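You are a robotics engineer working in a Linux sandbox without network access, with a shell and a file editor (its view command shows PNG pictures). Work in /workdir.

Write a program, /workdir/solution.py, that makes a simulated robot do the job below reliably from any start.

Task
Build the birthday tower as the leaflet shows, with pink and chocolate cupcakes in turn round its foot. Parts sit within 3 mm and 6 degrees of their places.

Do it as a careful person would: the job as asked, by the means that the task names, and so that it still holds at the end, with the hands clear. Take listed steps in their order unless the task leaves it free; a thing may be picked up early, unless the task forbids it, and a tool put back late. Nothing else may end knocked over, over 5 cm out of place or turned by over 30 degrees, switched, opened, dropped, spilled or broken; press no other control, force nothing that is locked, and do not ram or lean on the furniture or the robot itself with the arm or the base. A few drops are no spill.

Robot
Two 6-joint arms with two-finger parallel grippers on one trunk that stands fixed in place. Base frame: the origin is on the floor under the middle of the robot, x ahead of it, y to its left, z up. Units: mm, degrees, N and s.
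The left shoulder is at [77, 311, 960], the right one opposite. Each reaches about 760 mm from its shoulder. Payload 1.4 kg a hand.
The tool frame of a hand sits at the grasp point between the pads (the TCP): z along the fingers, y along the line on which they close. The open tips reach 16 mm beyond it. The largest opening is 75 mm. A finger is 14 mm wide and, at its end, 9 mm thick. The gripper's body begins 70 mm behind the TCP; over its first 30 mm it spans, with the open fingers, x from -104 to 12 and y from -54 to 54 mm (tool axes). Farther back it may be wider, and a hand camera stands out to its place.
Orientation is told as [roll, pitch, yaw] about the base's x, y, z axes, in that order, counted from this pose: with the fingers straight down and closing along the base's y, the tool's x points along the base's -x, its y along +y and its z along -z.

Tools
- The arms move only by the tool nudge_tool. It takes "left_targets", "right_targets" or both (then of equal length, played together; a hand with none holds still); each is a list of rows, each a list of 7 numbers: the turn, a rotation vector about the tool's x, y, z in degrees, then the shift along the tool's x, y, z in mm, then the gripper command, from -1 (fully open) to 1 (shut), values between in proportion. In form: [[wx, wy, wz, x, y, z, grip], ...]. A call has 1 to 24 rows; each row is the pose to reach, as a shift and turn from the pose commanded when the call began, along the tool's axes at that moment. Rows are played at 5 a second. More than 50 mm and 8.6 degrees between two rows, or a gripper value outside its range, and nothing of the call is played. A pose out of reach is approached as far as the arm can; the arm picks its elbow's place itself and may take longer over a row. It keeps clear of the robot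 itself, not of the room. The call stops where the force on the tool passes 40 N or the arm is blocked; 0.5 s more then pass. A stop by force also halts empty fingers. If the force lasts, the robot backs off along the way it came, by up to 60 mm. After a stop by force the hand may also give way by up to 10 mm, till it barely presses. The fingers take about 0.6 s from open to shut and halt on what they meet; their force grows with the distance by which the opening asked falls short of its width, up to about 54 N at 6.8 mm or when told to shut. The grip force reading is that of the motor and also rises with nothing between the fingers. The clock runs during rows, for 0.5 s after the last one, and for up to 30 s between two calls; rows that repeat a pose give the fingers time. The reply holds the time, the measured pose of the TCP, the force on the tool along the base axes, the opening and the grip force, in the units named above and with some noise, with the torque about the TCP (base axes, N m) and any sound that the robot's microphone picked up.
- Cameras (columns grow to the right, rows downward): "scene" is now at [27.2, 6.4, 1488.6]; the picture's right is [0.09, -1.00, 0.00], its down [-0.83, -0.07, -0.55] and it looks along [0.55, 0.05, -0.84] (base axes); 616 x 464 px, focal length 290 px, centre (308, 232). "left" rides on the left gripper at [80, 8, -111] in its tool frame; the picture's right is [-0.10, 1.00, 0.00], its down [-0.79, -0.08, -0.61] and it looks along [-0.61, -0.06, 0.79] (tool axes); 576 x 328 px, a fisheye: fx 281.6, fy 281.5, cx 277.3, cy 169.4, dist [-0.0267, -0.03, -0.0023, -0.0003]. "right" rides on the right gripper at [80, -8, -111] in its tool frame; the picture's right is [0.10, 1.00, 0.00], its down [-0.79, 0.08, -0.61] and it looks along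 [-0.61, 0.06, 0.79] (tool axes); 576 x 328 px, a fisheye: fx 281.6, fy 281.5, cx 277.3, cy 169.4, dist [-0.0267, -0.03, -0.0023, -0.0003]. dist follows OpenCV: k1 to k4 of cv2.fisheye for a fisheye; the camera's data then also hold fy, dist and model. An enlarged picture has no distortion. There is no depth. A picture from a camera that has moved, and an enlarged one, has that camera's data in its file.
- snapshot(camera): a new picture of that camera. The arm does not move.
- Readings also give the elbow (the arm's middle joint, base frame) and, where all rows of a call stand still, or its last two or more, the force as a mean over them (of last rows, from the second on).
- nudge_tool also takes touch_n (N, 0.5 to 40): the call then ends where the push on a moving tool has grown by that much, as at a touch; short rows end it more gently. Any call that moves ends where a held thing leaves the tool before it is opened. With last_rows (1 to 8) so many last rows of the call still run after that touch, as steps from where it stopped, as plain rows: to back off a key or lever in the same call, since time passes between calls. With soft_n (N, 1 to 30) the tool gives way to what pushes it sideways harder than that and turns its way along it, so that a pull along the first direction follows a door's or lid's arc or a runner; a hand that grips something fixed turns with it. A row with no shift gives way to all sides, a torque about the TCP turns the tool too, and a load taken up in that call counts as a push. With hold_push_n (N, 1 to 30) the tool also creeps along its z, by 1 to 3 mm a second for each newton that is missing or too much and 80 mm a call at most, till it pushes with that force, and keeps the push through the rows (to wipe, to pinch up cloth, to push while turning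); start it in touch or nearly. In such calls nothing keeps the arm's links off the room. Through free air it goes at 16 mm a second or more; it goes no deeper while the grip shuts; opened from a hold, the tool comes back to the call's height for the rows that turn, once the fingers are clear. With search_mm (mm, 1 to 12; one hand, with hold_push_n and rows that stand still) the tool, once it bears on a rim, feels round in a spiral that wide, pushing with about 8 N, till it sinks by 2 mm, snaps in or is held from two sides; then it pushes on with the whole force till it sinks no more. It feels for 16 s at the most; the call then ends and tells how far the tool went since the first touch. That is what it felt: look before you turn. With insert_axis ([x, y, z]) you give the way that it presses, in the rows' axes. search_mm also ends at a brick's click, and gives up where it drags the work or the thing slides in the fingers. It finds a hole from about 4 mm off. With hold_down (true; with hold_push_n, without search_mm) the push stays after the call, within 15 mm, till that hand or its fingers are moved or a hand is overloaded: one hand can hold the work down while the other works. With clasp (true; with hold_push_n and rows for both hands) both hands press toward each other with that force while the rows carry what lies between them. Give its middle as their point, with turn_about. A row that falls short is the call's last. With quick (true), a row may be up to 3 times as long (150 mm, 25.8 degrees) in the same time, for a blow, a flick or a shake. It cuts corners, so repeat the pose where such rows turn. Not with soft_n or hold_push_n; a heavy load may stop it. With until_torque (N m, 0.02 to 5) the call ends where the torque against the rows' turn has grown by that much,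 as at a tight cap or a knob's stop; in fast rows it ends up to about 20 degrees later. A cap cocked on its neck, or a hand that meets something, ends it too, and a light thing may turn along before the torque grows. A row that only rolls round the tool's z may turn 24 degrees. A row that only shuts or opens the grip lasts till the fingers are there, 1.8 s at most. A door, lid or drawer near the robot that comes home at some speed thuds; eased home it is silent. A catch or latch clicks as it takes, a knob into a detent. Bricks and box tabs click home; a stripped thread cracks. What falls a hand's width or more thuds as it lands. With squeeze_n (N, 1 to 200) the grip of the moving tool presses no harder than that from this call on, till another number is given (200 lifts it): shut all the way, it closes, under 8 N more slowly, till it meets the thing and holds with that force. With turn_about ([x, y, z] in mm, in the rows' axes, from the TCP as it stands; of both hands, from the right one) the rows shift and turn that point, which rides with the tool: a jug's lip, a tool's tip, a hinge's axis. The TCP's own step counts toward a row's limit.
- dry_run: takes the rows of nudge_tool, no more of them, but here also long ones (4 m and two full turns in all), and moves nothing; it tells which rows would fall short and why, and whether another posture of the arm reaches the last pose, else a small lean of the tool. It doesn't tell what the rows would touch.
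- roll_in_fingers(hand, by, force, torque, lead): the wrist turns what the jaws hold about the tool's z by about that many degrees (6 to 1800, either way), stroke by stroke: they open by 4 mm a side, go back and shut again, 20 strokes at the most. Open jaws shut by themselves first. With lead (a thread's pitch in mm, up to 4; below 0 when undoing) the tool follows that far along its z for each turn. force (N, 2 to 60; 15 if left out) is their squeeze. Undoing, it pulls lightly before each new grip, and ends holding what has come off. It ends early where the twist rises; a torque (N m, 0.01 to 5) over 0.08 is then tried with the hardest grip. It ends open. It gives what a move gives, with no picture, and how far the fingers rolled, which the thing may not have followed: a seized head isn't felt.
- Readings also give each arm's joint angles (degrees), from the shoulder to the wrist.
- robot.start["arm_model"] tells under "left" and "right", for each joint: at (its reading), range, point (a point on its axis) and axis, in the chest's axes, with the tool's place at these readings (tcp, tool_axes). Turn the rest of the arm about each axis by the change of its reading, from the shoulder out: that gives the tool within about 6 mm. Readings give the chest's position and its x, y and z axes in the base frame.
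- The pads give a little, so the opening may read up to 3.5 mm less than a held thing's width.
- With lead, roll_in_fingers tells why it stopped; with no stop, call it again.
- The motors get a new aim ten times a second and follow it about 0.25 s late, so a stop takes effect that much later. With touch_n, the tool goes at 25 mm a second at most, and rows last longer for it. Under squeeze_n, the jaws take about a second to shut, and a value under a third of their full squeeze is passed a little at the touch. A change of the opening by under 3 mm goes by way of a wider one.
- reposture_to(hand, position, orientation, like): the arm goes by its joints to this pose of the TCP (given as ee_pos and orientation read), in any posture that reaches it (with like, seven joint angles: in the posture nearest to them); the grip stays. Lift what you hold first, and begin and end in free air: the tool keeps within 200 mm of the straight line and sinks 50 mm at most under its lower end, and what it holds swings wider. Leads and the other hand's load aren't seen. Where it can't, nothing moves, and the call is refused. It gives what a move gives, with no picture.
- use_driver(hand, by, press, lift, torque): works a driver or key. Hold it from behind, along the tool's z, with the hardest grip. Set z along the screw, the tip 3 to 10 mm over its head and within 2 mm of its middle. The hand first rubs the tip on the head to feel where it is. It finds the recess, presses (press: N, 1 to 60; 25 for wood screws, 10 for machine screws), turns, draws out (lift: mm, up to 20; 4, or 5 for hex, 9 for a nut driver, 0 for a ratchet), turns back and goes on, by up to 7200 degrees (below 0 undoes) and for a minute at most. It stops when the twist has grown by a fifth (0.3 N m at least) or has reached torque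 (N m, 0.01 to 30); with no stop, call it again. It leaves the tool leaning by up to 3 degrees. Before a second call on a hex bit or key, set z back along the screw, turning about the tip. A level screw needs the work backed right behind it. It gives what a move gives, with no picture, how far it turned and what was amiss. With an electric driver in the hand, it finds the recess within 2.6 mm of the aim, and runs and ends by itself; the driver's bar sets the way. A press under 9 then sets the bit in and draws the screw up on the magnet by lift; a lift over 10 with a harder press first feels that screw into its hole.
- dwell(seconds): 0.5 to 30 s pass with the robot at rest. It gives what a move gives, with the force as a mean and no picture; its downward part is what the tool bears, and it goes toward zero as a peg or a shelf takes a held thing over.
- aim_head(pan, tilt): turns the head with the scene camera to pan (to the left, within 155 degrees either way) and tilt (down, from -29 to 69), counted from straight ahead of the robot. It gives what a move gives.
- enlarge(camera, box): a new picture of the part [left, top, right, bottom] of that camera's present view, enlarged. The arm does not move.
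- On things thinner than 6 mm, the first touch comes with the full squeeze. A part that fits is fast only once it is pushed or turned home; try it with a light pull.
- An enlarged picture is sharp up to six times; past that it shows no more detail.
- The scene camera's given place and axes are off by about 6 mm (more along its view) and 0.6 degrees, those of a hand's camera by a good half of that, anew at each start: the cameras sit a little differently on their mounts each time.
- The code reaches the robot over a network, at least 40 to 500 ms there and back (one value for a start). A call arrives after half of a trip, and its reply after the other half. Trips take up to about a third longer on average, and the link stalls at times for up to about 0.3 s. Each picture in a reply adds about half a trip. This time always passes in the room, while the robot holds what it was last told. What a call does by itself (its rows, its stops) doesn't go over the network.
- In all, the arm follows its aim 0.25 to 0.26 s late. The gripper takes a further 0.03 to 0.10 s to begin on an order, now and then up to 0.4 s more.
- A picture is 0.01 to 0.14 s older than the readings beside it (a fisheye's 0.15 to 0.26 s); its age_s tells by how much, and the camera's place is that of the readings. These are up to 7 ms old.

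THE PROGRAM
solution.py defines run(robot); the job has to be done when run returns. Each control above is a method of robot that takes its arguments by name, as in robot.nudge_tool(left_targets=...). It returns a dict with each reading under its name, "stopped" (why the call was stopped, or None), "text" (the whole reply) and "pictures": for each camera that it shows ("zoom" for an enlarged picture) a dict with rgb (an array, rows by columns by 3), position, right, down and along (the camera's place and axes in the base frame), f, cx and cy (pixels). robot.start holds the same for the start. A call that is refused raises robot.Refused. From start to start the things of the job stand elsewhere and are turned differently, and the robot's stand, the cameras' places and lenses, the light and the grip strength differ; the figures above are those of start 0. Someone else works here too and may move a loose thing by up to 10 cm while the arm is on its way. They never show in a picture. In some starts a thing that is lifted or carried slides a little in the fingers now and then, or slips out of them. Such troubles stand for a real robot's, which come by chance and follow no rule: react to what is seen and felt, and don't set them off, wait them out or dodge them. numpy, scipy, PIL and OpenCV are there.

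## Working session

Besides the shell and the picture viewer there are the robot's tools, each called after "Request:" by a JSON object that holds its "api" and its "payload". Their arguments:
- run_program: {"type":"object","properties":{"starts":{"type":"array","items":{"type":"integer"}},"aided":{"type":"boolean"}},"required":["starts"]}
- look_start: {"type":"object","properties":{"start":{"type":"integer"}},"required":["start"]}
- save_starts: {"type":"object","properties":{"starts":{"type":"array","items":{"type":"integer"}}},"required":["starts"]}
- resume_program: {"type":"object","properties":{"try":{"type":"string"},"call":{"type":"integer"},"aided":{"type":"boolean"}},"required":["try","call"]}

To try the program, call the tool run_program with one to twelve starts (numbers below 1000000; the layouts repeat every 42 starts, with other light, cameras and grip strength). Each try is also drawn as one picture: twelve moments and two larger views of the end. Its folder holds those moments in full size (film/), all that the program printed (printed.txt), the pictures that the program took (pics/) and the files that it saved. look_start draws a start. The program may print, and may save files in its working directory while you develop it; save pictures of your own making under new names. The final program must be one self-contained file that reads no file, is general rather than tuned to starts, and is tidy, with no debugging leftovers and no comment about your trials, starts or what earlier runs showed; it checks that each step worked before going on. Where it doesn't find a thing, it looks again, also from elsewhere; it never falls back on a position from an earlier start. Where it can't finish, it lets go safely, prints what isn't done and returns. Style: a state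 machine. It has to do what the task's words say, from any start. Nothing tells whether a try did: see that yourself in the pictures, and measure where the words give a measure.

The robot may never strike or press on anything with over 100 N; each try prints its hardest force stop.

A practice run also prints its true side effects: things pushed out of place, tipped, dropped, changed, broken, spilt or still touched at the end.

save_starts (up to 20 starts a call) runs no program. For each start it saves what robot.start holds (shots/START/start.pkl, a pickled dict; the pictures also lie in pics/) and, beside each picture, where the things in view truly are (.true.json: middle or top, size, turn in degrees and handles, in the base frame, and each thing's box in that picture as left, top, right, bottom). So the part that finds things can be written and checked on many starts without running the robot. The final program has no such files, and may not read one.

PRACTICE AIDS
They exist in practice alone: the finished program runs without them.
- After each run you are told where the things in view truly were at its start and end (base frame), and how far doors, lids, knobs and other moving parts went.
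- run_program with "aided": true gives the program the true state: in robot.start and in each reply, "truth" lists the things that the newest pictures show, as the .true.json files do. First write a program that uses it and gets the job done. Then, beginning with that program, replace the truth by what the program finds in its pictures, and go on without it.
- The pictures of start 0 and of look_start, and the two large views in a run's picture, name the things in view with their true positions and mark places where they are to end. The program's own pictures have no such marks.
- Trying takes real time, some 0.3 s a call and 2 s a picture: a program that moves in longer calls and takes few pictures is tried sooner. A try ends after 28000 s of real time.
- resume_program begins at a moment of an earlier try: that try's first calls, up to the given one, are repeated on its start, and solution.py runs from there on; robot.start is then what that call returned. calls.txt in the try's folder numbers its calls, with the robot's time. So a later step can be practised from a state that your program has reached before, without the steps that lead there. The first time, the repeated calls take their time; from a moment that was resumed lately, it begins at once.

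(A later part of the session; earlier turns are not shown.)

```bash
cd /workdir; cat src/c_models.py; cat tmp/xp.py; cat devlib.py; cat src/x_dev.py
```

```text
# ---------------------------------------------------------------- the things

TABLE = 740.0
DECK = 762.0            # top of the stand, and of the rack
STAND_RADIUS = 127.2
RINGS = 98.0 * radial(np.arange(8) * 45)        # odd ones are in line with the pegs
PEGS = 45.25 * radial(45 + np.arange(4) * 90)
PEG_HEIGHT = 16.0
PILLAR_HEIGHT = 95.0
PLATE_RADIUS, PLATE_THICKNESS = 74.9, 4.3
CAKE_WEIGHT = 3.5
RISER = 785.0           # where the cake's plate rests at first
COUNTER = 900.0         # top of the higher table on the left
ROSETTES = 28.2 * radial(45 + np.arange(4) * 90)
ROSETTE_HEIGHT = 67.0
ORIGIN = np.zeros(3)


def arc(style, centre, radius, height, angles):
    """A level circle's edge at the given bearings; inward is toward its middle."""
    out = radial(angles).reshape(-1, 3)
    return style, centre + out * radius + UP * height, np.cross(UP, out), -out


def flanks(style, eye, centre, lower, upper, count):
    """Both side edges of a cone that runs between two (radius, height) pairs."""
    (r0, z0), (r1, z1) = lower, upper
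    sight = eye - centre
    facing = (r0 + (r1 - r0) * (sight[2] - z0) / (z1 - z0)) / max(norm(sight[:2]), 1)
    out = radial(bearing(sight) + np.degrees(np.arccos(np.clip(facing, -1, 1))) * np.repeat([-1, 1], count))
    share = np.tile((np.arange(count) + 0.5) / count, 2)[:, None]
    along = out * (r1 - r0) + UP * (z1 - z0)
    return style, centre + out * r0 + UP * z0 + along * share, along / norm(along[0]), -out


def facing(eye, half, count):
    """Bearings on the side of a circle that is turned to the eye."""
    return bearing(eye) + np.linspace(-half, half, count)


def band(style, eye, radius, height, inward, count, half=55):
    """The near side of a level circle, as an edge whose inward is up (+1) or down (-1)."""
    _, points, along, _ = arc(style, ORIGIN, radius, height, facing(eye, half, count))
    return style, points, along, np.tile(UP * inward, (count, 1))


def silhouette(style, eye, profile, angles):
    """The outline of a rounded solid given by (radius, height) circles; angle 0 is its top."""
    radii, heights = np.array(profile, float).T
    side, a = np.cross(UP, radial(bearing(eye))), np.radians(angles)[:, None]
    points = UP * heights.mean() + 0 * a
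    for _ in range(2):
        sight = (eye - points) / norm(eye - points, axis=1)[:, None]
        top = np.cross(sight, side)
        out = top * np.cos(a) + np.cross(top, sight) * np.sin(a)
        best = (norm(out[:, :2], axis=1)[:, None] * radii + out[:, 2:] * heights).argmax(1)
        points = radial(bearing(out)) * radii[best, None] + UP * heights[best, None]
    return style, points, np.cross(out, sight), -out


def stand_model(eye):
    lit = 'light', 1, 'cool', 0
    angles = np.arange(0, 360, 3.0)
    toward = radial(angles) @ eye
    edges = [arc(('blue', 1, 'blue', 0), ORIGIN, STAND_RADIUS, -0.3, angles[toward < 118]),
             arc(('blue', 1, 'blue', 0), ORIGIN, STAND_RADIUS, -2.3, angles[toward > 132])]
    angles = np.arange(0, 360, 10.0)
    for ring in RINGS:
        toward = radial(angles) @ (eye - ring)
        edges += [arc(lit, ring, 24.0, 5.2, angles[toward - 23 > 0.3 * eye[2]]),
                  arc(lit, ring, 19.3, 0.0, angles[18 - toward > 0.3 * eye[2]])]
    for peg in PEGS:
        edges += [flanks(('light', -1, 'cool', 0), eye, peg, (4.3, 1), (4.3, 11.5), 7),
                  arc(lit, peg, 2.35, PEG_HEIGHT, bearing(eye - peg) + np.linspace(-80, 80, 7))]
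    return edges


def pillar_model(eye):
    side = 'yellow', 1, 'any', 0.4
    edges = [flanks(side, eye, ORIGIN, (9, 14), (9, 82), 14),
             flanks(side, eye, ORIGIN, (10.4, 0.5), (10.4, 6), 2),
             flanks(side, eye, ORIGIN, (10.4, 89), (10.4, 94), 2)]
    for height, outward in ((0, -1), (PILLAR_HEIGHT, 1)):
        if (eye[2] - height) * outward > 0.15 * norm(eye):
            edges += [arc(('light', 0, 'any', 0.2), ORIGIN, 10.45, height, facing(eye, 165, 18)),
                      arc(('light', -1, 'any', 0.2), ORIGIN, 6.0, height, facing(eye, 120, 9))]
        else:
            edges.append(band(('yellow', 1, 'warm', 0.25), eye, 10.45, height, -outward, 12))
    return edges


def candle_model(eye):
    stripe, holder = ('blue', 1, 'blue', 0.15), ('yellow', -1, 'white', 0.25)
    heights = 9.0 + 7.0 * np.arange(8) + 0.34 * (-1) ** np.arange(8)
    edges = [flanks(('blue', 1, 'cool', 0.2), eye, ORIGIN, (3.7, low), (3.7, low + 5.5), 3) for low in heights[::2]]
    edges += [band(stripe, eye, 3.7, heights[k], (-1) ** k, 5) for k in range(7)]
    return edges + [flanks(holder, eye, ORIGIN, (7.1, 2), (7.1, 8), 3), band(('light', 0, 'any', 0.25), eye, 7.05, 0, 1, 5)]


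def wrapper(style, eye, count):
    return [flanks(style, eye, ORIGIN, (17.9, 1), (22.8, 21.5), count), band(style, eye, 17.3, 0, 1, 2 * count)]


def pink_model(eye):
    return wrapper(('blue', 0, 'any', 0.6), eye, 4) + [
        band(('blue', -1, 'warm', 0.35), eye, 22.9, 23.1, 1, 26, 95),
        silhouette(('rosy', 1, 'pink', 1.3), eye, [(18.4, 33.3), (17, 40.8), (9.8, 48.7)], np.arange(0, 360, 13.0))]


def chocolate_model(eye):
    return wrapper(('light', -1, 'dark', 0.45), eye, 6) + [
        band(('light', 1, 'dark', 0.5), eye, 22.8, 24.0, 1, 8),
        silhouette(('light', -1, 'dark', 1.0), eye, [(22.9, 23.5), (20.8, 28.7), (16.5, 41), (8.2, 49.6)],
                   np.arange(-100, 101, 8.0))]


def cake_model(eye):
    rim, half = ('light', 0, 'any', 0.2), np.degrees(np.arccos(PLATE_RADIUS / norm(eye[:2]).clip(80)))
    far = bearing(eye) + np.linspace(half, 360 - half, 50)
    edges = [band(rim, eye, PLATE_RADIUS, 0, 1, 50, half),
             flanks(('yellow', 1, 'any', 0.3), eye, ORIGIN, (49.6, 20), (49.6, 40), 8)]
    if eye[2] < 0:
        edges += [flanks(('light', -1, 'any', 0.3), eye, peg, (4.3, -1), (4.3, -6), 4) for peg in PEGS]
        edges += [arc(rim, ORIGIN, PLATE_RADIUS, 0, far)]
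    else:
        edges += shaded(lambda _: [arc(rim, ORIGIN, PLATE_RADIUS, PLATE_THICKNESS, far)], [0, 0, 56, 5, 62])(eye)
        edges += [band(('rosy', 1, 'pink', 0.8), eye, 53.9, 7.4, 1, 16, 0.9 * half)]
    if eye[2] < 90:
        return edges + [band(rim, eye, PLATE_RADIUS, PLATE_THICKNESS, -1, 50, half),
                        flanks(('light', -1, 'dark', 0.4), eye, ORIGIN, (50.5, 53), (50.2, 58), 4)]
    edges += [silhouette(('light', -1, 'dark', 0.4), eye, [(50.2, 59.5), (48, 62.7)], np.arange(-85, 86, 6.0))]
    for rosette in ROSETTES:
        edges += [arc(('rosy', 1, 'pink', 0.6), rosette, 10.5, 64.4, np.arange(0, 360, 24)),
                  arc(('light', -1, 'any', 0.3), rosette, 3.85, ROSETTE_HEIGHT, np.arange(0, 360, 30))]
    return edges


def gripped(model, held, squash=1):
    """A part's model in the frame of the tool that holds it, narrowed by the squeeze of the fingers."""
    scale = np.array([1, squash, 1])
    return lambda eye: [(style, (held @ points) * scale, along @ held.R.T, inward @ held.R.T)
                        for style, points, along, inward in model(held.inv() @ (eye / scale))]


def shaded(model, cylinders):
    """A model without the points that upright cylinders (x, y, radius, bottom, top) hide."""
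    cylinders = np.reshape(cylinders, (-1, 5))

    def in_sight(eye, points):
        way, offset = (eye - points)[:, None], points[:, None, :2] - cylinders[:, :2]
        ends = np.sort(np.clip((cylinders[:, 3:] - points[:, None, 2:]) / way[..., 2:], 0, 1))
        nearest = -(offset * way[..., :2]).sum(-1) / (way[..., :2] ** 2).sum(-1)
        offset += np.clip(nearest, ends[..., 0], ends[..., 1])[..., None] * way[..., :2]
        return ((norm(offset, axis=-1) > cylinders[:, 2] + 1) | (ends[..., 0] == ends[..., 1])).all(1)

    return lambda eye: [(style, *(array[seen] for array in edge))
                        for style, *edge in model(eye) for seen in [in_sight(eye, edge[0])]]


def sunk(model):
    """A model without the edge of its foot, which a ring hides."""
    return lambda eye: [edge for edge in model(eye) if edge[1][:, 2].max() > 0]


def fingers_model(gap):
    """The outline of both fingertips in the tool's frame, as the hand's camera sees it."""
    def model(_):
        edges, share = [], np.linspace(0.1, 0.9, 8)[:, None]
        for side in (-1, 1):
            corners = FINGERTIP * [1, side, 1] + [0, side * gap / 2, 0]
            for start, end in zip(corners, corners[1:]):
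                points = start + share * (end - start)
                along = np.tile((end - start) / norm(end - start), (len(share), 1))
                edges.append((('light', -1, 'dark', 0), points, along, corners.mean(0) - points))
        return edges
    return model


FINGERTIP = np.array([[-11.0, -0.4, 3.7], [-2.0, -0.2, 14.7], [5.0, 0.3, 16.7], [5.0, 3.7, 16.7], [5.0, 6.5, 0.7]])
FINGER_HULL = np.array([[7, -1, 18], [7, 6, 18], [-7, -1, 18], [7, 35, -48], [-95, -1, -48], [7, -1, -70]])


@dataclass(eq=False)
class Kind:
    """A sort of part, round about its z axis, with its origin where it bears on its seat."""
    name: str
    hand: str
    model: object
    bodies: list            # (radius, bottom, top) of the cylinders that enclose it
    colour: str
    marks: np.ndarray       # points that show its colour
    rest: float             # the height at which it stands at first
    seats: np.ndarray       # its places on the stand, or on the cake
    plunge: float           # how far it sinks into a seat
    waist: float            # the height at which it is gripped
    width: float
    squeeze: float = 200.0
    press: float = 3.0      # how far beyond its seat the soft arm is sent
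    pitch: float = 0.0      # the lean of the hand that suits it best
    fallen: tuple = None    # the tilt of its axis and the height of its origin when it lies on its side
    soft: bool = False

    @property
    def lying(self):
        """Its pose on its side, with the middle of its colour over the origin."""
        turn = rot([0, self.fallen[0], 0])
        return Pose([-(turn @ self.marks.mean(0))[0], 0, self.fallen[1]], turn)

    @property
    def gaps(self):
        """The opening of the fingers when they hold it, and when they are clear of it."""
        return self.width - 3 * self.soft, self.width + 13

    @property
    def radius(self):
        return max(body[0] for body in self.bodies)

    @property
    def height(self):
        return self.bodies[-1][2]

    @property
    def middle(self):
        return UP * self.height / 2

    @property
    def lift(self):
        """How far it is raised from its place before it is carried off."""
        return self.height + 8 if self.soft else self.plunge + 12

    def hull(self, pose):
        return pose @ np.concatenate([radius * radial(np.arange(0, 360, 30)) + UP * height
                                      for radius, *ends in self.bodies for height in ends])


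ICING = np.r_[9 * radial(np.arange(0, 360, 60)) + UP * 39, [UP * 45]]
PILLAR = Kind('pillar', 'right', pillar_model, [(10.5, 0, PILLAR_HEIGHT)], 'gold', np.outer(np.arange(6, 70, 9), UP),
              rest=DECK, seats=PEGS, plunge=PEG_HEIGHT, waist=66, width=18, squeeze=30, pitch=30, fallen=(90, 10.45))
PINK = Kind('pink cupcake', 'left', pink_model, [(19, 0, 9), (23, 9, 31), (18, 31, 43), (11, 43, 51)], 'pink', ICING,
            rest=TABLE + 4, seats=RINGS[::2], plunge=5.2, waist=22, width=45.3, press=1, pitch=25,
            fallen=(76.6, 16.8), soft=True)
CHOCOLATE = replace(PINK, name='chocolate cupcake', model=chocolate_model, colour='brown',
                    marks=np.r_[ICING, ICING - UP * 15], seats=RINGS[1::2])
CAKE = Kind('cake', 'right', cake_model, [(50, -9, 0), (PLATE_RADIUS, 0, 4), (57, 4, 11), (53, 11, 62), (39, 62, 67)],
            'brown', 45 * radial(np.arange(0, 360, 30)) + UP * 60,
            rest=RISER, seats=UP[None] * PILLAR_HEIGHT, plunge=9, waist=2, width=PLATE_THICKNESS, press=6)
CANDLE = Kind('candle', 'right', candle_model, [(2, -17, 0), (7, 0, 9), (4, 9, 66)], 'blue', np.outer(np.arange(6, 56, 3.6), UP),
              rest=DECK, seats=ROSETTES + UP * ROSETTE_HEIGHT, plunge=17, waist=40, width=8, squeeze=20, pitch=32,
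              fallen=(94, 7.7))
STEPS = [PILLAR, PINK, CHOCOLATE, CAKE, CANDLE]


OFFS=cycle([(180,5),(0,5),(90,5),(160,4.5),(0,0),(-20,5.5),(200,5.5),(-120,5)])
_insert=Job.insert;_release=Job.release
def insert(self):
    arm,kind=self.arm,self.part.kind
    if not kind.soft:return _insert(self)
    view=arm.look(arm.pose@self.held.p,70);self.sight_held(view);seat=self.sight_seat(view)
    pose=arm.pose@self.held;target=Pose(seat.p,swing(pose.R[:,2])@pose.R)@self.held.inv();a,d=next(OFFS)
    aim,tip=target+d*radial(bearing(target.R[:,2])+a),self.held@ORIGIN
    arm.move(aim+UP*(kind.plunge+3),speed=50);arm.settle(aim+UP*(kind.plunge+2.2),tip,0.7)
    arm.move(aim+UP*(1 if d else -1),speed=22,free=False)
    note('OFFSET',a,d,self.layout.seat(kind,self.seat).p,arm.pose@tip-target@tip)
    return self.release
def release(self):
    arm,part,kind,layout=self.arm,self.part,self.part.kind,self.layout
    if not kind.soft:return _release(self)
    seat=layout.seat(kind,self.seat);self.let_go()
    part.seat,part.pose=self.seat,self.gauge.stand().inv()@seat;layout.parts.append(part)
    arm.move(withdrawn(arm.pose,kind),speed=50);mid=seat@kind.middle
    arm.look(mid,70);a=CALLS[0];b=c=d=0
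    h=bearing(arm.pose.R[:,2]);h2=h-55*np.sign(wrap(h-bearing(seat.p-arm.base)))
    with suppress(Setback):
        if self.face(arm,seat.p,h,45,815,70):arm.look(mid,70);c=CALLS[0]
        if self.face(arm,seat.p,h2,35,830,60):arm.look(mid,70);b=CALLS[0]
    self.scene.look(mid,90);d=CALLS[0]
    note('VIEWS',kind.name[0],self.seat,a,b,c,d)
    return self.choose
Job.insert=insert;Job.release=release
_ch=Job.choose
def choose(self):
    if not self.layout.vacant(CHOCOLATE):
        note('SEATS',*[(k.name[0],i,self.layout.seat(k,i).p[:2].round()) for k in (PINK,CHOCOLATE) for i in range(4)]);return None
    return _ch(self)
Job.choose=choose
import pickle,glob,sys,time,os
for _f in sorted(glob.glob('/workdir/src/[a-k]_*.py')): exec(compile(open(_f).read(),_f,'exec'))
from dev import *
from mont import mont
np.set_printoptions(precision=2,suppress=True,linewidth=200)
def start(s): return pickle.load(open(f'/workdir/shots/{s}/start.pkl','rb'))
def tool_read(r,side): return Pose(r[side+'_ee_pos'],Rotation.from_euler('xyz',r[side+'_orientation'],degrees=True).as_matrix()@FINGERS_DOWN)
def draw(view,sights,k=1,rgb=None,rad=1.2):
    im=cv2.resize(view.lens['rgb'] if rgb is None else rgb,None,fx=k,fy=k,interpolation=cv2.INTER_CUBIC)
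    for s in sights:
        u=view.project(s.pose@s.outline.points)
        for p,m,o in zip(u,s.met,view.shows(u)):
            if o: cv2.circle(im,tuple(int(x) for x in (p*k+(k-1)/2)*16),int(16*rad),(0,255,0) if m else (255,0,0),-1,cv2.LINE_AA,4)
    return im
def crop(im,view,pts,k=1,pad=25):
    u=view.project(np.array(pts))*k;a=np.maximum(u.min(0)-pad,0).astype(int);b=(u.max(0)+pad).astype(int)
    return im[a[1]:b[1],a[0]:b[0]]
_d=open('/workdir/src/x_dev.py').read()
exec(_d[_d.index('def freeze'):_d.index('def mark')]);exec(_d[_d.index('class _Spy'):_d.index('_settle=')])
def note(*a): print(*[np.round(x,2) if isinstance(x,(np.ndarray,float)) else x for x in a])
def views(run): return {v['call']:v for v in pickle.load(open(f'/workdir/runs/{run}/views.pkl','rb'))}
def mkview(d,fingers=True):
    j=thaw(d['job'],{},None)
    v=View({**d['lens'],'rgb':cv2.imdecode(d['lens']['rgb'],1)},Pose(*d['pose']),d['cast'])
    if d['cam']!='scene' and fingers:
        a=j.arms[d['cam']]
        for side in (-1,1):v.cover(a.pose@((FINGER_HULL+[0,a.gap/2,0])*[1,side,1]))
    return v,j
PANOS=[0,4,6,11,12,15,17,18,5,8,9,2]
def pano(s):
    d=pickle.load(open(f'/workdir/runs/011_start{s}/pano.pkl','rb'));im=d['pic']['rgb']+1.;tiles=[im[j*464:j*464+464,i*616:i*616+616] for j in range(2) for i in range(3)]
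    for k in (0,2,3,4,5):tiles[k]*=np.median(tiles[k-3][-1]/tiles[k][0] if k>2 else tiles[1][:,-(k>0)]/tiles[k][:,-(k==0)])
    d['pic']['rgb']=np.clip(im,0,255).astype('u1');return View(d['pic'],camera_pose(d['pic']),d['cast']),d['t0']
def pano2(s):
    f=f'/workdir/tmp/pose{s}.pkl';v,T=pano(s)
    if not os.path.exists(f):
        S=spot_stand(v);t=T[0];tp=upright(*t['centre'][:2],DECK,S.pose.yaw-wrap(S.pose.yaw-t['yaw'],90))
        P=tp@S.pose.inv()@v.pose;pickle.dump((P.p,P.R),open(f,'wb'))
    v.pose=Pose(*pickle.load(open(f,'rb')));return v,T
class _R:
    def __init__(s,st):s.start=st
def fakejob(s):
    f=f'/workdir/tmp/job{s}.pkl'
    v,T=pano2(s);j=Job(_R(start(s)));L=j.layout
    if not os.path.exists(f):
        S=spot_stand(v);P={k.name:[(x.pose.p,x.pose.yaw) for x in spot(v,k,WORKSPACE+UP*k.rest) if norm((x.pose.p-S.pose.p)[:2])>127][:len(k.seats)] for k in STEPS}
        pickle.dump(((S.pose.p,S.pose.yaw),P),open(f,'wb'))
    S,P=pickle.load(open(f,'rb'));j.gauge.shift_stand(upright(*S[0],S[1]),1)
    for k in STEPS:L.parts+=[Part(k,upright(*p[:2],k.rest,y)) for p,y in P[k.name]]
    L.note_fixtures(v);j.berth=L.berth();return j,v
def scatter(x,y,c,W=600,H=450):
    im=np.full((H,W,3),255,'u1');x=np.array(x,float);y=np.array(y,float)
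    fx=lambda v:int(50+(v-x.min())/(np.ptp(x)+1e-9)*(W-70));fy=lambda v:int(H-30-(v-y.min())/(np.ptp(y)+1e-9)*(H-50))
    for t in np.linspace(0,1,6):
        a=x.min()+t*np.ptp(x);b=y.min()+t*np.ptp(y)
        cv2.line(im,(fx(a),0),(fx(a),H-25),(220,)*3);cv2.line(im,(45,fy(b)),(W,fy(b)),(220,)*3)
        cv2.putText(im,'%.3g'%a if abs(a)<100 else '%.0f'%a,(fx(a)-15,H-8),0,0.4,(0,0,0));cv2.putText(im,'%.3g'%b if abs(b)<100 else '%.0f'%b,(2,fy(b)+4),0,0.4,(0,0,0))
    for a,b,k in zip(x,y,c):cv2.circle(im,(fx(a),fy(b)),3,[(0,160,0),(255,0,0),(0,0,255),(0,0,0),(255,140,0)][int(k)],-1)
    return im


# ---- development hooks
import pickle,time,traceback,io,os
NOTES=open('notes.txt','w');CALLS=[0,0.];T0=time.time();RESUME=None;VERBOSE=None
def note(*a): print(CALLS[0],'%.0f'%CALLS[1],*[np.round(x,2) if isinstance(x,(np.ndarray,float)) else x for x in a],file=NOTES,flush=True)
np.set_printoptions(precision=2,suppress=True,linewidth=220,legacy='1.25')
VIEWS=[];JOB=[None];STATES={}
def freeze(o,memo):
    if isinstance(o,Kind):return ('kind',o.name)
    if isinstance(o,_Spy):return ('robot',)
    if callable(o) and hasattr(o,'__self__'):return ('state',o.__name__)
    if isinstance(o,dict):return ('dict',[(freeze(k,memo),freeze(v,memo)) for k,v in o.items()]) if 'rgb' not in o else ('lens',{**o,'rgb':o['rgb'].shape})
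    if isinstance(o,(list,tuple,set)):return (type(o).__name__,[freeze(v,memo) for v in o])
    if type(o).__name__ in globals() and isinstance(globals()[type(o).__name__],type) and hasattr(o,'__dict__'):
        if id(o) in memo:return ('ref',id(o))
        memo[id(o)]=o;return ('obj',type(o).__name__,id(o),{k:freeze(v,memo) for k,v in o.__dict__.items()})
    if isinstance(o,cycle):return ("raw",None)
    return ('raw',o.copy() if isinstance(o,np.ndarray) else o)
def thaw(t,memo,robot):
    k=t[0]
    if k=='kind':return next(x for x in (PILLAR,PINK,CHOCOLATE,CAKE,CANDLE) if x.name==t[1])
    if k=='robot':return robot
    if k=='state':return getattr(memo['job'],t[1])
    if k=='dict':return {thaw(a,memo,robot):thaw(b,memo,robot) for a,b in t[1]}
    if k=='lens':return {**t[1],'rgb':np.zeros(t[1]['rgb'],'u1')}
    if k in('list','tuple','set'):return {'list':list,'tuple':tuple,'set':set}[k](thaw(v,memo,robot) for v in t[1])
    if k=='ref':return memo[t[1]]
    if k=='obj':
        o=memo[t[2]]=object.__new__(globals()[t[1]]);memo.setdefault('job',o)
        for a,v in t[3].items():setattr(o,a,thaw(v,memo,robot))
        return o
    return t[1].copy() if isinstance(t[1],np.ndarray) else t[1]
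def restore(run,call,robot=None,index=0):
    name,t=pickle.load(open(f'/workdir/runs/{run}/states.pkl','rb'))[call][index];j=thaw(t,{},robot);return j,name
def mark(job,state):
    note('STATE',state.__name__);STATES.setdefault(CALLS[0],[]).append((state.__name__,freeze(job,{})))
def dump():
    pickle.dump(STATES,open('states.pkl','wb'));pickle.dump(VIEWS,open('views.pkl','wb'))
def _keep(self,v,tag):
    j=JOB[0]
    VIEWS.append(dict(cam=self.name,call=CALLS[0],pose=(v.pose.p,v.pose.R),cast=self.cast,tag=tag,lens={**v.lens,'rgb':cv2.imencode('.png' if tag!='pano' else '.jpg',np.clip(v.lens['rgb'],0,255).astype('u1'))[1]},job=freeze(j,{})))
    return v
_look=Camera.look;_pano=Camera.panorama
Camera.look=lambda self,*a,**k:_keep(self,_look(self,*a,**k),'')
Camera.panorama=lambda self,*a,**k:_keep(self,_pano(self,*a,**k),'pano')
class _Spy:
    def __init__(s,r):s.r=r;s.start=r.start;s.Refused=r.Refused
    def __getattr__(s,n):
        f=getattr(s.r,n)
        def g(**k):
            r=f(**k);CALLS[0]+=1;CALLS[1]=r.get('time',CALLS[1]);s.last=r
            for line in r.get('text','').split('\n'):
                if line and not line.startswith(('time','left_','right_','chest ','head pan','left joints allow','right joints allow','taken')) and 'times; it has' not in line:note('TEXT',line[:300])
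            if r.get('stopped'):note('STOPPED',r['stopped'])
            if VERBOSE and n=='nudge_tool':note(' '.join(l for l in r['text'].split('\n') if l.startswith(VERBOSE)))
            return r
        return g
_settle=Arm.settle
def _settle2(self,goal,point=ORIGIN,*a,**k):
    n=CALLS[0];e=goal@point-self.pose@point;_settle(self,goal,point,*a,**k);note('  settle',CALLS[0]-n,e,goal@point-self.pose@point,self.pose.step_to(goal)[3:])
Arm.settle=_settle2
DROPS={};COUNT={};STOP={}
START=int(os.getcwd().split('start')[-1]) if 'start' in os.getcwd() else -1
_send=Arm.send;_carry=Job.carry;_choose=Job.choose;DROP=[None]
def carry(self):
    k=self.part.kind.name.split()[0];COUNT[k]=COUNT.get(k,0)+1;DROP[0]=DROPS.get(START,{}).get((k,COUNT[k]))
    return _carry(self)
def choose(self):
    if START in STOP and not self.layout.vacant(STEPS[STOP[START]]):return None
    return _choose(self)
Job.carry=carry;Job.choose=choose
def _send2(self,aims):
    if DROP[0] is None:return _send(self,aims)
    f,DROP[0]=DROP[0],None;k=JOB[0].part.kind
    _send(self,aims[:max(1,int(f*len(aims)))]);note('DROP',k.name,self.pose.p)
    self.set_gap(k.width+10);self.robot.dwell(seconds=0.5);self.set_gap(k.gaps[0] if k.soft else 0,k.squeeze)
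    raise Setback('emulated slip')
Arm.send=_send2
def run(robot):
    note(os.getcwd(),START)
    spy=_Spy(robot);first=None
    if RESUME:
        JOB[0],name=restore(RESUME[0],RESUME[1],spy,*RESUME[2:]);CALLS[0]=RESUME[1];first=getattr(JOB[0],name)
        if 'patch' in globals():patch(JOB[0])
        for arm in JOB[0].arms.values():
            if arm.name+'_ee_pos' in robot.start:arm.read(robot.start)
    else:JOB[0]=Job(spy)
    try:
        if 'experiment' in globals():experiment(JOB[0])
        else:JOB[0].run(first)
    except Exception:note(traceback.format_exc());raise
    finally:dump()
    note('real',time.time()-T0,'cpu',time.process_time())
```

```bash
cd /workdir; ls runs | tail -8; for s in 65 66 67 68; do echo == $s; grep -E "OFFSET|VIEWS|SEATS" runs/067_start$s/notes.txt | cut -c1-260; done; cat tmp/v2.py; cat tmp/q3.py
```

```text
065_start49
065_start62
066_start44
066_start51
067_start65
067_start66
067_start67
067_start68
== 65
157 287 OFFSET 180 5 [333.62 -10.91 762.  ] [1.11 3.16 0.52]
166 298 VIEWS p 2 161 165 163 166
191 344 OFFSET 0 5 [436.85  81.62 762.  ] [ 2.46 -1.75 -0.15]
200 354 VIEWS p 1 195 199 197 200
243 432 OFFSET 90 5 [386.32  77.98 762.  ] [5.44 2.51 3.96]
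251 441 VIEWS p 3 247 250 0 251
285 498 OFFSET 160 4.5 [353.3  -12.35 762.  ] [3.98 1.83 3.84]
296 513 VIEWS p 0 290 295 292 296
344 603 OFFSET 0 0 [343.39 -18.83 762.  ] [ 0.83 -1.52  0.02]
352 613 VIEWS c 3 349 351 0 352
383 668 OFFSET -20 5.5 [339.59 -13.42 762.  ] [ 2.62 -1.48  1.88]
390 676 VIEWS c 2 387 389 0 390
423 734 OFFSET 200 5.5 [339.84 -14.38 762.  ] [-3.85 -2.66  1.81]
430 742 VIEWS c 1 427 429 0 430
447 773 OFFSET -120 5 [435.35  85.85 762.  ] [-5.23  1.48  3.35]
457 785 VIEWS c 0 451 456 454 457
457 785 SEATS ('p', 0, array([505.,  59.])) ('p', 1, array([367.,  55.])) ('p', 2, array([370., -83.])) ('p', 3, array([509., -80.])) ('c', 0, array([435.,  86.])) ('c', 1, array([340., -15.])) ('c', 2, array([ 440., -110.])) ('c', 3, array([536., -10.]))
== 66
175 300 OFFSET 180 5 [435.29 -56.69 762.  ] [-1.74  2.1   3.71]
184 310 VIEWS p 2 179 183 181 184
202 340 OFFSET 0 5 [525.02  49.03 762.  ] [ 3.81 -2.76  0.36]
212 351 VIEWS p 1 206 211 209 212
262 436 OFFSET 90 5 [460.9   28.37 762.  ] [4.8  2.8  3.84]
272 448 VIEWS p 3 266 271 268 272
314 514 OFFSET 160 4.5 [426.06 -64.4  762.  ] [-1.04  3.7   0.88]
323 524 VIEWS p 0 318 322 320 323
369 603 OFFSET 0 0 [416.67 -65.26 762.  ] [ 0.88 -1.82 -0.16]
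378 614 VIEWS c 3 373 377 375 378
420 688 OFFSET -20 5.5 [418.93 -57.23 762.  ] [ 5.85 -5.1   4.17]
429 700 VIEWS c 2 424 428 426 429
463 759 OFFSET 200 5.5 [418.63 -57.71 762.  ] [-3.62 -3.62  5.46]
472 770 VIEWS c 1 467 471 469 472
503 825 OFFSET -120 5 [440.98  -3.08 762.  ] [-1.83 -3.65  3.32]
512 834 VIEWS c 0 507 511 509 512
512 834 SEATS ('p', 0, array([513.,  17.])) ('p', 1, array([404., -68.])) ('p', 2, array([ 490., -177.])) ('p', 3, array([599., -92.])) ('c', 0, array([441.,  -3.])) ('c', 1, array([ 425., -141.])) ('c', 2, array([ 562., -157.])) ('c', 3, array([579., -20.]))
== 67
162 288 OFFSET 180 5 [376.37  92.43 762.  ] [-2.32  0.34  2.84]
170 298 VIEWS p 2 167 169 0 170
199 352 OFFSET 0 5 [351.69  45.05 762.  ] [ 3.31 -2.5   1.55]
206 360 VIEWS p 1 203 205 0 206
225 395 OFFSET 90 5 [422.15 164.31 762.  ] [-1.85  2.33  2.04]
232 404 VIEWS p 0 229 231 0 232
277 483 OFFSET 160 4.5 [423.79 167.79 762.  ] [-0.4   2.4   3.22]
286 493 VIEWS p 3 281 285 283 286
323 560 OFFSET 0 0 [423.7  176.86 762.  ] [-0.32  0.34 -0.03]
332 571 VIEWS c 3 327 331 329 332
365 630 OFFSET -20 5.5 [419.68 179.05 762.  ] [-0.14 -5.24  2.05]
374 641 VIEWS c 0 369 373 371 374
414 714 OFFSET 200 5.5 [420.02 177.21 762.  ] [-1.68  2.98  2.98]
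423 724 VIEWS c 1 418 422 420 423
440 757 OFFSET -120 5 [363.94  50.36 762.  ] [-1.41 -2.42  1.47]
447 765 VIEWS c 2 444 446 0 447
447 765 SEATS ('p', 0, array([545.,  46.])) ('p', 1, array([495., 175.])) ('p', 2, array([366., 125.])) ('p', 3, array([416.,  -4.])) ('c', 0, array([547., 121.])) ('c', 1, array([420., 177.])) ('c', 2, array([364.,  50.])) ('c', 3, array([491.,  -6.]))
== 68
154 321 OFFSET 180 5 [422.15  34.59 762.  ] [-4.35 -2.59  1.68]
161 331 VIEWS p 1 158 160 0 161
178 365 OFFSET 0 5 [335.24 -73.26 762.  ] [-1.66 -4.46  3.52]
188 380 VIEWS p 2 182 187 185 188
231 468 OFFSET 90 5 [367.84 -17.3  762.  ] [5.66 2.04 4.93]
240 480 VIEWS p 0 235 239 237 240
271 540 OFFSET 160 4.5 [452.23  31.19 762.  ] [2.93 3.26 3.54]
280 552 VIEWS p 3 275 279 277 280
318 630 OFFSET 0 0 [456.34  45.9  762.  ] [ 0.55 -0.82 -0.02]
327 643 VIEWS c 3 322 326 324 327
357 706 OFFSET -20 5.5 [451.92  46.49 762.  ] [-0.24 -6.15  2.8 ]
367 720 VIEWS c 0 361 366 363 367
396 779 OFFSET 200 5.5 [452.62  46.37 762.  ] [-2.77  4.37  4.08]
406 793 VIEWS c 1 401 405 403 406
421 826 OFFSET -120 5 [369.36 -63.5  762.  ] [-1.04 -4.18  1.69]
428 835 VIEWS c 2 425 427 0 428
428 835 SEATS ('p', 0, array([ 545., -109.])) ('p', 1, array([526.,  28.])) ('p', 2, array([388.,   9.])) ('p', 3, array([ 407., -128.])) ('c', 0, array([564., -37.])) ('c', 1, array([453.,  47.])) ('c', 2, array([369., -64.])) ('c', 3, array([ 480., -147.]))
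import sys;sys.path.insert(0,'/workdir')
from devlib import *
run=sys.argv[1];V=views(run);ims=[]
for c in map(int,sys.argv[2:]):
    v,j=mkview(V[c]);k=j.part.kind;seat=j.layout.seat(k,j.seat)
    u=v.project(seat.p+UP*18);r=int(42*v.scale(seat.p));x,y=u.astype(int)
    im=np.pad(v.lens['rgb'],((r,r),(r,r),(0,0)))[y:y+2*r,x:x+2*r]
    im=(255*(cv2.resize(im,(560,560),interpolation=cv2.INTER_CUBIC)/255.)**0.55).astype('u1')
    if V[c]['cam']!='scene':im=im[::-1,::-1].copy()
    cv2.putText(im,str(c),(5,20),0,0.7,(255,255,0),2);ims.append(im);print(c,seat.p,j.gauge.stand().p,v.pose.p)
n=3;ims+=[ims[0]*0]*(-len(ims)%n)
cv2.imwrite('/workdir/tmp/o.png',np.vstack([np.hstack(ims[i:i+n]) for i in range(0,len(ims),n)])[...,::-1])
import sys;sys.path.insert(0,'/workdir')
from devlib import *
rows=[];t0=time.time()
for d in sorted(sum([glob.glob(f'runs/{r}_start*') for r in sys.argv[1:]],[])):
    run=d[5:]
    try:V=views(run);t=open(d+'/notes.txt').read().split('\n')
    except:continue
    for l in t:
        if ' placed ' not in l:continue
        c=int(l.split()[0])
        try:v,j=mkview(V[c])
        except Exception as e:continue
        p=j.part;kind=p.kind
        if not kind.soft:continue
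        pose=j.layout.pose(p);m=sunk(p.kind.model)
        a=Sighting(v,m,pose,[3,3,1.5,2,2,5],CLOSE_FIT)
        gs=[Pose(pose.p+UP*2.6+2.5*radial(b+180),rot(np.cross(UP,radial(b))*9)@pose.R) for b in range(0,360,60)]
        f=best_sighting(v,m,gs+[a.pose],[3,3,3,8,8,5],CLOSE_FIT)
        g=Sighting(v,m,a.pose,[3,3,3,8,8,5],CLOSE_FIT)
        rows.append((run,c,p.kind.name[:4],round(a.share,2),'multi',round(f.share,2),round(f.pose.tilt,1),(f.pose.p-pose.p).round(1),'free',round(g.share,2),round(g.pose.tilt,1),(g.pose.p-pose.p).round(1)))
print(len(rows),time.time()-t0)
for r in rows:
    if (r[6]>5 and r[7][2]>0.5 and r[5]>r[3]+0.05) or (r[10]>5 and r[11][2]>0.5) or r[3]<0.55:print(*r)
```

```bash
cd /workdir; cat src/d_robot.py
```

```text
# ---------------------------------------------------------------- cameras and arms

class Setback(Exception):
    """A step didn't work as planned; it may be tried again."""


class Gauge:
    """A Kalman filter over the errors of the joints, shoulders and camera mounts, and the stand's place."""

    JOINTS = {'left': slice(0, 6), 'right': slice(18, 24)}
    SHOULDERS = {'left': slice(6, 12), 'right': slice(24, 30)}
    MOUNTS = {'left': slice(12, 18), 'right': slice(30, 36), 'scene': slice(36, 42)}
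    STAND = slice(42, 45)
    JOINT_SCATTER = 0.08

    def __init__(self):
        arm = [1.5, 1.5, 1.5, 3, 3, 3] + [5, 4, 3, 0.4, 0.7, 0.01] + [2.2, 2.2, 6, 0.3, 0.3, 0.3]
        self.spread = np.diag(np.square(arm + arm + [5, 5, 9, 0.6, 0.6, 0.6] + [100, 100, 45]))
        self.state = np.zeros(len(self.spread))

    def stand(self, state=None):
        x, y, yaw = (self.state if state is None else state)[self.STAND]
        return upright(x, y, DECK, yaw)

    def shift_stand(self, pose, doubt):
        self.state[self.STAND] = [*pose.p[:2], pose.yaw]
        self.spread[self.STAND, self.STAND] += np.eye(3) * doubt ** 2

    def learn(self, misfit, information, joints=None):
        """Takes in one sighting; misfit(state) is the step from the expected pose to the seen one."""
        state = self.state
        for _ in range(3):
            miss = misfit(state)
            slope = np.array([miss - misfit(state + d) for d in np.eye(len(state)) * 1e-3]).T / 1e-3
            noise = np.linalg.inv(information + np.eye(6) * 1e-4) + np.diag([0.2] * 3 + [0.05] * 3) ** 2
            if joints:
                noise += slope[:, joints] @ slope[:, joints].T * self.JOINT_SCATTER ** 2
            gain = self.spread @ slope.T @ np.linalg.inv(slope @ self.spread @ slope.T + noise)
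            state = self.state + gain @ (miss + slope @ (state - self.state))
        self.state, self.spread = state, self.spread - gain @ slope @ self.spread
        if joints:
            self.spread[joints, joints] += np.eye(6) * 0.02 ** 2


class Camera:
    NARROWEST = 110     # pixels that an enlarged picture spans at the least

    def __init__(self, robot, gauge, name, picture):
        self.robot, self.gauge, self.name = robot, gauge, name
        self.lens, self.cast = picture, colour_cast(picture)
        self.mount = camera_pose(picture)

    def eye(self, state=None):
        errors = (self.gauge.state if state is None else state)[Gauge.MOUNTS[self.name]]
        return self.mount @ Pose().moved(errors)

    def look(self, centres, radius):
        """An enlarged view of the balls of this radius round the given points."""
        points = np.reshape(centres, (-1, 1, 3)) + radius * np.r_[np.eye(3), -np.eye(3)]
        pixels = to_pixels(self.lens, self.eye().inv() @ points.reshape(-1, 3))
        frame = np.array(self.lens['rgb'].shape[1::-1])
        low, high = np.clip([pixels.min(0), pixels.max(0)], 0, frame)
        size = np.minimum(np.clip((high - low).max(), self.NARROWEST, 420), frame)
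        corner = np.clip((low + high - size) / 2, 0, frame - size)
        reply = self.robot.enlarge(camera=self.name, box=[int(v) for v in (*corner, *(corner + size))])
        return View(reply['pictures']['zoom'], self.eye(), self.cast)

    def panorama(self):
        """The whole table in one sharp view, stitched from enlargements of evened brightness."""
        tile = np.array(self.lens['rgb'].shape[1::-1]) // 4
        corner = (to_pixels(self.lens, self.eye().inv() @ [480, -30, TABLE + 30]) - tile * [1.5, 1]).astype(int)
        boxes = [np.r_[corner + tile * [i, j], corner + tile * [i + 1, j + 1]] for j in range(2) for i in range(3)]
        pictures = [self.robot.enlarge(camera=self.name, box=box.tolist())['pictures']['zoom'] for box in boxes]
        tiles = [picture['rgb'].astype(np.float32) + 1 for picture in pictures]
        for k in (0, 2, 3, 4, 5):
            seam = tiles[k - 3][-1] / tiles[k][0] if k > 2 else tiles[1][:, -(k > 0)] / tiles[k][:, -(k == 0)]
            tiles[k] *= np.median(seam)
        rgb = np.vstack([np.hstack(tiles[:3]), np.hstack(tiles[3:])])
        return View({**pictures[0], 'rgb': rgb}, self.eye(), self.cast)

    def learn_stand(self, sighting):
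        seen = sighting.outline.view.pose.inv() @ sighting.pose
        self.gauge.learn(lambda state: self.gauge.stand(state).step_to(self.eye(state) @ seen),
                         sighting.information, Gauge.JOINTS.get(self.name))


class Arm(Camera):
    """An arm with its camera. Poses are true ones: joint errors and friction are made up for."""

    FRICTION = np.array([0.24, 0.72, 0.62, 0.5, 0.45, 0.33])    # degrees that a moving joint trails
    BACKLASH = np.array([0.13, 0.05, 0.05, 0.07, 0.03, 0.07])
    GIVE = np.degrees(1e-3 / np.array([80.0, 80, 80, 10, 10, 10]))    # degrees per N mm
    OPENING = 75.0
    TOUCH = 0.25    # the least grip force that tells of something between the fingers
    NARROWEST = 300

    def __init__(self, robot, gauge, name):
        super().__init__(robot, gauge, name, robot.start['pictures'][name])
        self.kinematics = Kinematics(robot.start['arm_model'][name], np.array(robot.start['chest position']))
        self.base = self.kinematics.base
        self.motors, self.play, self.sag, self.friction = None, np.zeros(6), np.zeros(6), self.FRICTION
        self.grip, self.load, self.calibrated = -1.0, None, False
        self.shunned = []       # poses at which something went wrong
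        self.read(robot.start)
        self.command = self.reading
        self.mount = self.reading.inv() @ self.mount

    def read(self, reply):
        turn = Rotation.from_euler('xyz', reply[self.name + '_orientation'], degrees=True).as_matrix()
        self.reading = Pose(reply[self.name + '_ee_pos'], turn @ FINGERS_DOWN)
        self.gap, self.force = reply[self.name + '_finger_gap'], reply[self.name + '_grasp_force']
        motors = self.kinematics.joints(self.reading)
        if self.motors is not None:
            self.play = np.clip(self.play + motors - self.motors, -self.BACKLASH, self.BACKLASH)
        self.motors = motors

    def joints(self, state=None):
        return self.motors - self.play + (self.gauge.state if state is None else state)[Gauge.JOINTS[self.name]]

    def shoulder(self, state=None):
        """The slight displacement of the whole arm."""
        errors = (self.gauge.state if state is None else state)[Gauge.SHOULDERS[self.name]]
        return Pose(self.base).moved(errors) @ Pose(-self.base)

    def solve(self, p, R):
        back = self.shoulder().inv()
        return self.kinematics.solve(back @ p, back.R @ R)

    @property
    def pose(self):
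        return self.shoulder() @ self.kinematics.tool(self.joints())

    def eye(self, state=None):
        return self.shoulder(state) @ self.kinematics.tool(self.joints(state)) @ super().eye(state)

    def look(self, centres, radius):
        view = super().look(centres, radius)
        for side in (-1, 1):
            view.cover(self.pose @ ((FINGER_HULL + [0, self.gap / 2, 0]) * [1, side, 1]))
        return view

    def learn_fingers(self):
        """Finds where the camera sits from the open fingertips; False if they don't stand out."""
        model, tool = fingers_model(self.gap), self.pose
        view = super().look(tool @ [[0, -40, 10], [0, 40, 10]], 18)
        outline = Outline(view, model, tool)
        shifts = (grid(9, 1) + UP * np.arange(-18, 19, 3)[:, None, None]).reshape(-1, 3) @ view.pose.R.T
        guess = tool + shifts[outline.match(tool @ outline.points + shifts[:, None], 3).argmax()]
        sighting = Sighting(view, model, guess, [5, 5, 9, 0.3, 0.3, 0.3], (6, 4, 3), tool)
        if sighting.share < 0.6:
            return False
        seen = view.pose.inv() @ sighting.pose
        self.gauge.learn(lambda state: tool.step_to(tool @ Camera.eye(self, state) @ seen), sighting.information)
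        return True

    def droop(self, joints):
        """How far the joints must be led to bear the carried load, which is (weight, place in the tool)."""
        if self.load is None:
            return np.zeros(6)
        tool, points, axes = self.kinematics.chain(joints)
        return self.GIVE * (np.cross(axes, tool @ self.load[1] - points) @ UP) * self.load[0]

    def send(self, aims):
        """Plays a list of commanded joint angles, in rows short enough for the robot."""
        poses, last = [], self.command
        for aim in aims:
            step = last.step_to(self.kinematics.tool(aim))
            count = int(max(norm(step[:3]) / 48, norm(step[3:]) / 8.3)) + 1
            poses += [last.moved(step * (k + 1) / count) for k in range(count)]
            last = poses[-1]
        for first in range(0, len(poses), 24):
            batch = poses[first:first + 24]
            for _ in range(3):
                trouble = self.play_rows(batch)
                # The robot may take a light grip for lost while the fingers still feel the part.
                if not (trouble and 'left the tool' in trouble and self.cradles()):
                    break
                batch = batch[np.argmin([norm(self.command.step_to(pose)) for pose in batch]):]
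            if trouble:
                raise Setback(f'the {self.name} arm was held up: {trouble}')

    def play_rows(self, poses, **options):
        """Commands these poses in one call; returns what kept the arm from following, if anything did."""
        moves, self.command = [self.command.inv() @ pose for pose in poses], poses[-1]
        rows = [[*map(float, rotvec(m.R).round(4)), *map(float, m.p.round(4)), float(self.grip)] for m in moves]
        reply = self.robot.nudge_tool(**{self.name + '_targets': rows}, **options)
        self.read(reply)
        miss = self.kinematics.tool(self.motors + self.droop(self.motors)).step_to(self.command)
        trouble = reply['stopped'] or (norm(miss[:3]) > 45 or norm(miss[3:]) > 12) and 'out of reach'
        if trouble:
            note('trouble', trouble, miss, len(rows), self.gap, self.force)
            self.sag = np.zeros(6)
        if reply['stopped'] or 'out of reach' in reply['text']:
            self.command = self.reading
        return trouble

    def follow(self, path, free=True):
        """Runs through true joint angles, leading each joint by its friction the way it moves."""
        start = self.joints()
        anchor, way, aims = start.copy(), np.zeros(6), []
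        short = np.abs(np.subtract(path, start)).max(0) < 1.5
        self.friction = np.where(short, self.friction, (2 * self.friction + self.FRICTION) / 3)
        for index, joints in enumerate(path):
            ahead = path[min(index + 1, len(path) - 1)]
            moving = abs(ahead - anchor) > 0.06
            way[moving], anchor[moving] = np.sign(ahead - anchor)[moving], ahead[moving]
            lead = self.sag + self.droop(joints)
            if not index:
                aims.append(self.motors + lead + 0.8 * self.friction * way)
            travel = joints - start - self.play + (self.BACKLASH + self.friction) * way
            aims.append(self.motors + lead + travel * abs(way))
        self.send(aims)
        if free:
            due = aims[-1] - lead - self.friction * way
            if abs(way * (due - self.motors)).max() > 0.6:
                note('lagging', way * (due - self.motors))
                self.wait()
            lag = abs(way) * (due - self.motors)
            self.sag += np.where(short, 0.3, 0.5) * lag
            self.friction = np.clip(self.friction + 0.3 * short * lag * way, 0.3 * self.FRICTION, 1.5 * self.FRICTION)

    def move(self, *goals, speed=180.0, free=True):
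        """Goes through these poses in straight, eased moves."""
        path, start = [], self.pose
        for goal in goals:
            step = start.step_to(goal)
            seconds = max(norm(step[:3]) / speed, norm(step[3:]) / 28)
            if seconds > 0.004 or goal is goals[-1]:
                ticks = np.linspace(0, 1, int(5 * seconds) + 3)[1:]
                joints, room = self.solve(*between(start, goal, ticks ** 2 * (3 - 2 * ticks)))
                if room.min() < -8:
                    raise Setback(f'the {self.name} arm cannot reach there')
                path, start = path + list(joints), goal
        self.follow(path, free)

    def settle(self, goal, point=ORIGIN, tolerance=0.8):
        """Brings a point of the tool to its goal, moving the few joints that do it most surely."""
        goal, weights = self.shoulder().inv() @ goal, np.array([1, 1, 0.6, 0.7, 0.7, 0.4])
        for patience in 1.12 ** np.arange(10):
            joints = self.joints()
            tool, points, axes = self.kinematics.chain(joints)
            miss = weights * np.r_[goal @ point - tool @ point, tool.step_to(goal)[3:]]
            if norm(miss[:3]) < tolerance * patience and norm(miss[3:]) < patience:
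                return
            slope = weights[:, None] * np.c_[np.radians(np.cross(axes, tool @ point - points)), axes].T
            scatter = np.full(6, 0.1)
            scatter[2] = 0.12 / np.sin(np.radians(np.clip(joints[2] - Kinematics.STRAIGHT, 15, 90))) ** 2
            options = []
            for subset in range(1, 64):
                used = slope * (subset >> np.arange(6) & 1)
                turn = np.linalg.lstsq(used, miss, rcond=None)[0]
                cost = ((miss - used @ turn) ** 2).sum() + ((scatter * used) ** 2).sum() + 0.05 * turn @ turn
                options.append((cost, turn))
            turn = min(options, key=lambda option: option[0])[1]
            count = int(abs(turn).max() / 0.5) + 2
            self.follow(joints + turn * np.arange(1, count + 1)[:, None] / count)
        raise Setback(f'the {self.name} hand does not come to rest in its place')

    def set_gap(self, gap, squeeze=200):
        self.grip = 1 - 2 * gap / self.OPENING
        self.play_rows([self.command] * 2, squeeze_n=squeeze)

    def wait(self):
        """Gives the arm and its fingers time to come to rest."""
        self.read(self.robot.dwell(seconds=1))

    def close_on(self, kind):
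        """Grips a hard part by force, a soft one by an opening so little short of its width that it isn't crushed."""
        if not kind.soft:
            self.set_gap(0, kind.squeeze)
            return
        for gap in (kind.gaps[0] + 0.6, kind.gaps[0]):
            self.set_gap(gap)
            gaps, forces = [], []
            while len(gaps) < 4 or np.ptp(gaps[-4:]) > 0.3 and len(gaps) < 14:
                self.wait()
                gaps.append(self.gap)
                forces.append(self.force)
            note('cradle', np.array(gaps), np.mean(forces[-4:]))
            if np.mean(forces[-4:]) > 2 * self.TOUCH:
                return

    def cradles(self):
        """Whether the half open fingers bear on something; so small a force is read again before it is doubted."""
        for _ in range(6):
            if self.grip < 1 and self.force < self.TOUCH:
                note('weak', self.gap, self.force)
                self.wait()
        return self.grip < 1 and self.force >= self.TOUCH

    def grips(self, kind):
        """Whether the fingers have a part of this kind between them."""
        return self.cradles() if kind.soft else -3.5 < self.gap - kind.width < 3

    def relax(self):
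        """Stops pushing on whatever the hand bears against."""
        self.send([self.motors + self.sag + self.droop(self.joints())])

    def rehome(self, pose):
        """Goes to a pose in free air by an absolute command, from which later rows are counted."""
        joints = self.kinematics.joints(pose)
        angles = Rotation.from_matrix(pose.R @ FINGERS_DOWN).as_euler('xyz', degrees=True)
        self.read(self.robot.reposture_to(hand=self.name, position=pose.p.tolist(), orientation=angles.tolist(),
                                          like=np.insert(joints, 2, 0).tolist()))
        self.command, self.sag = pose, np.zeros(6)
```

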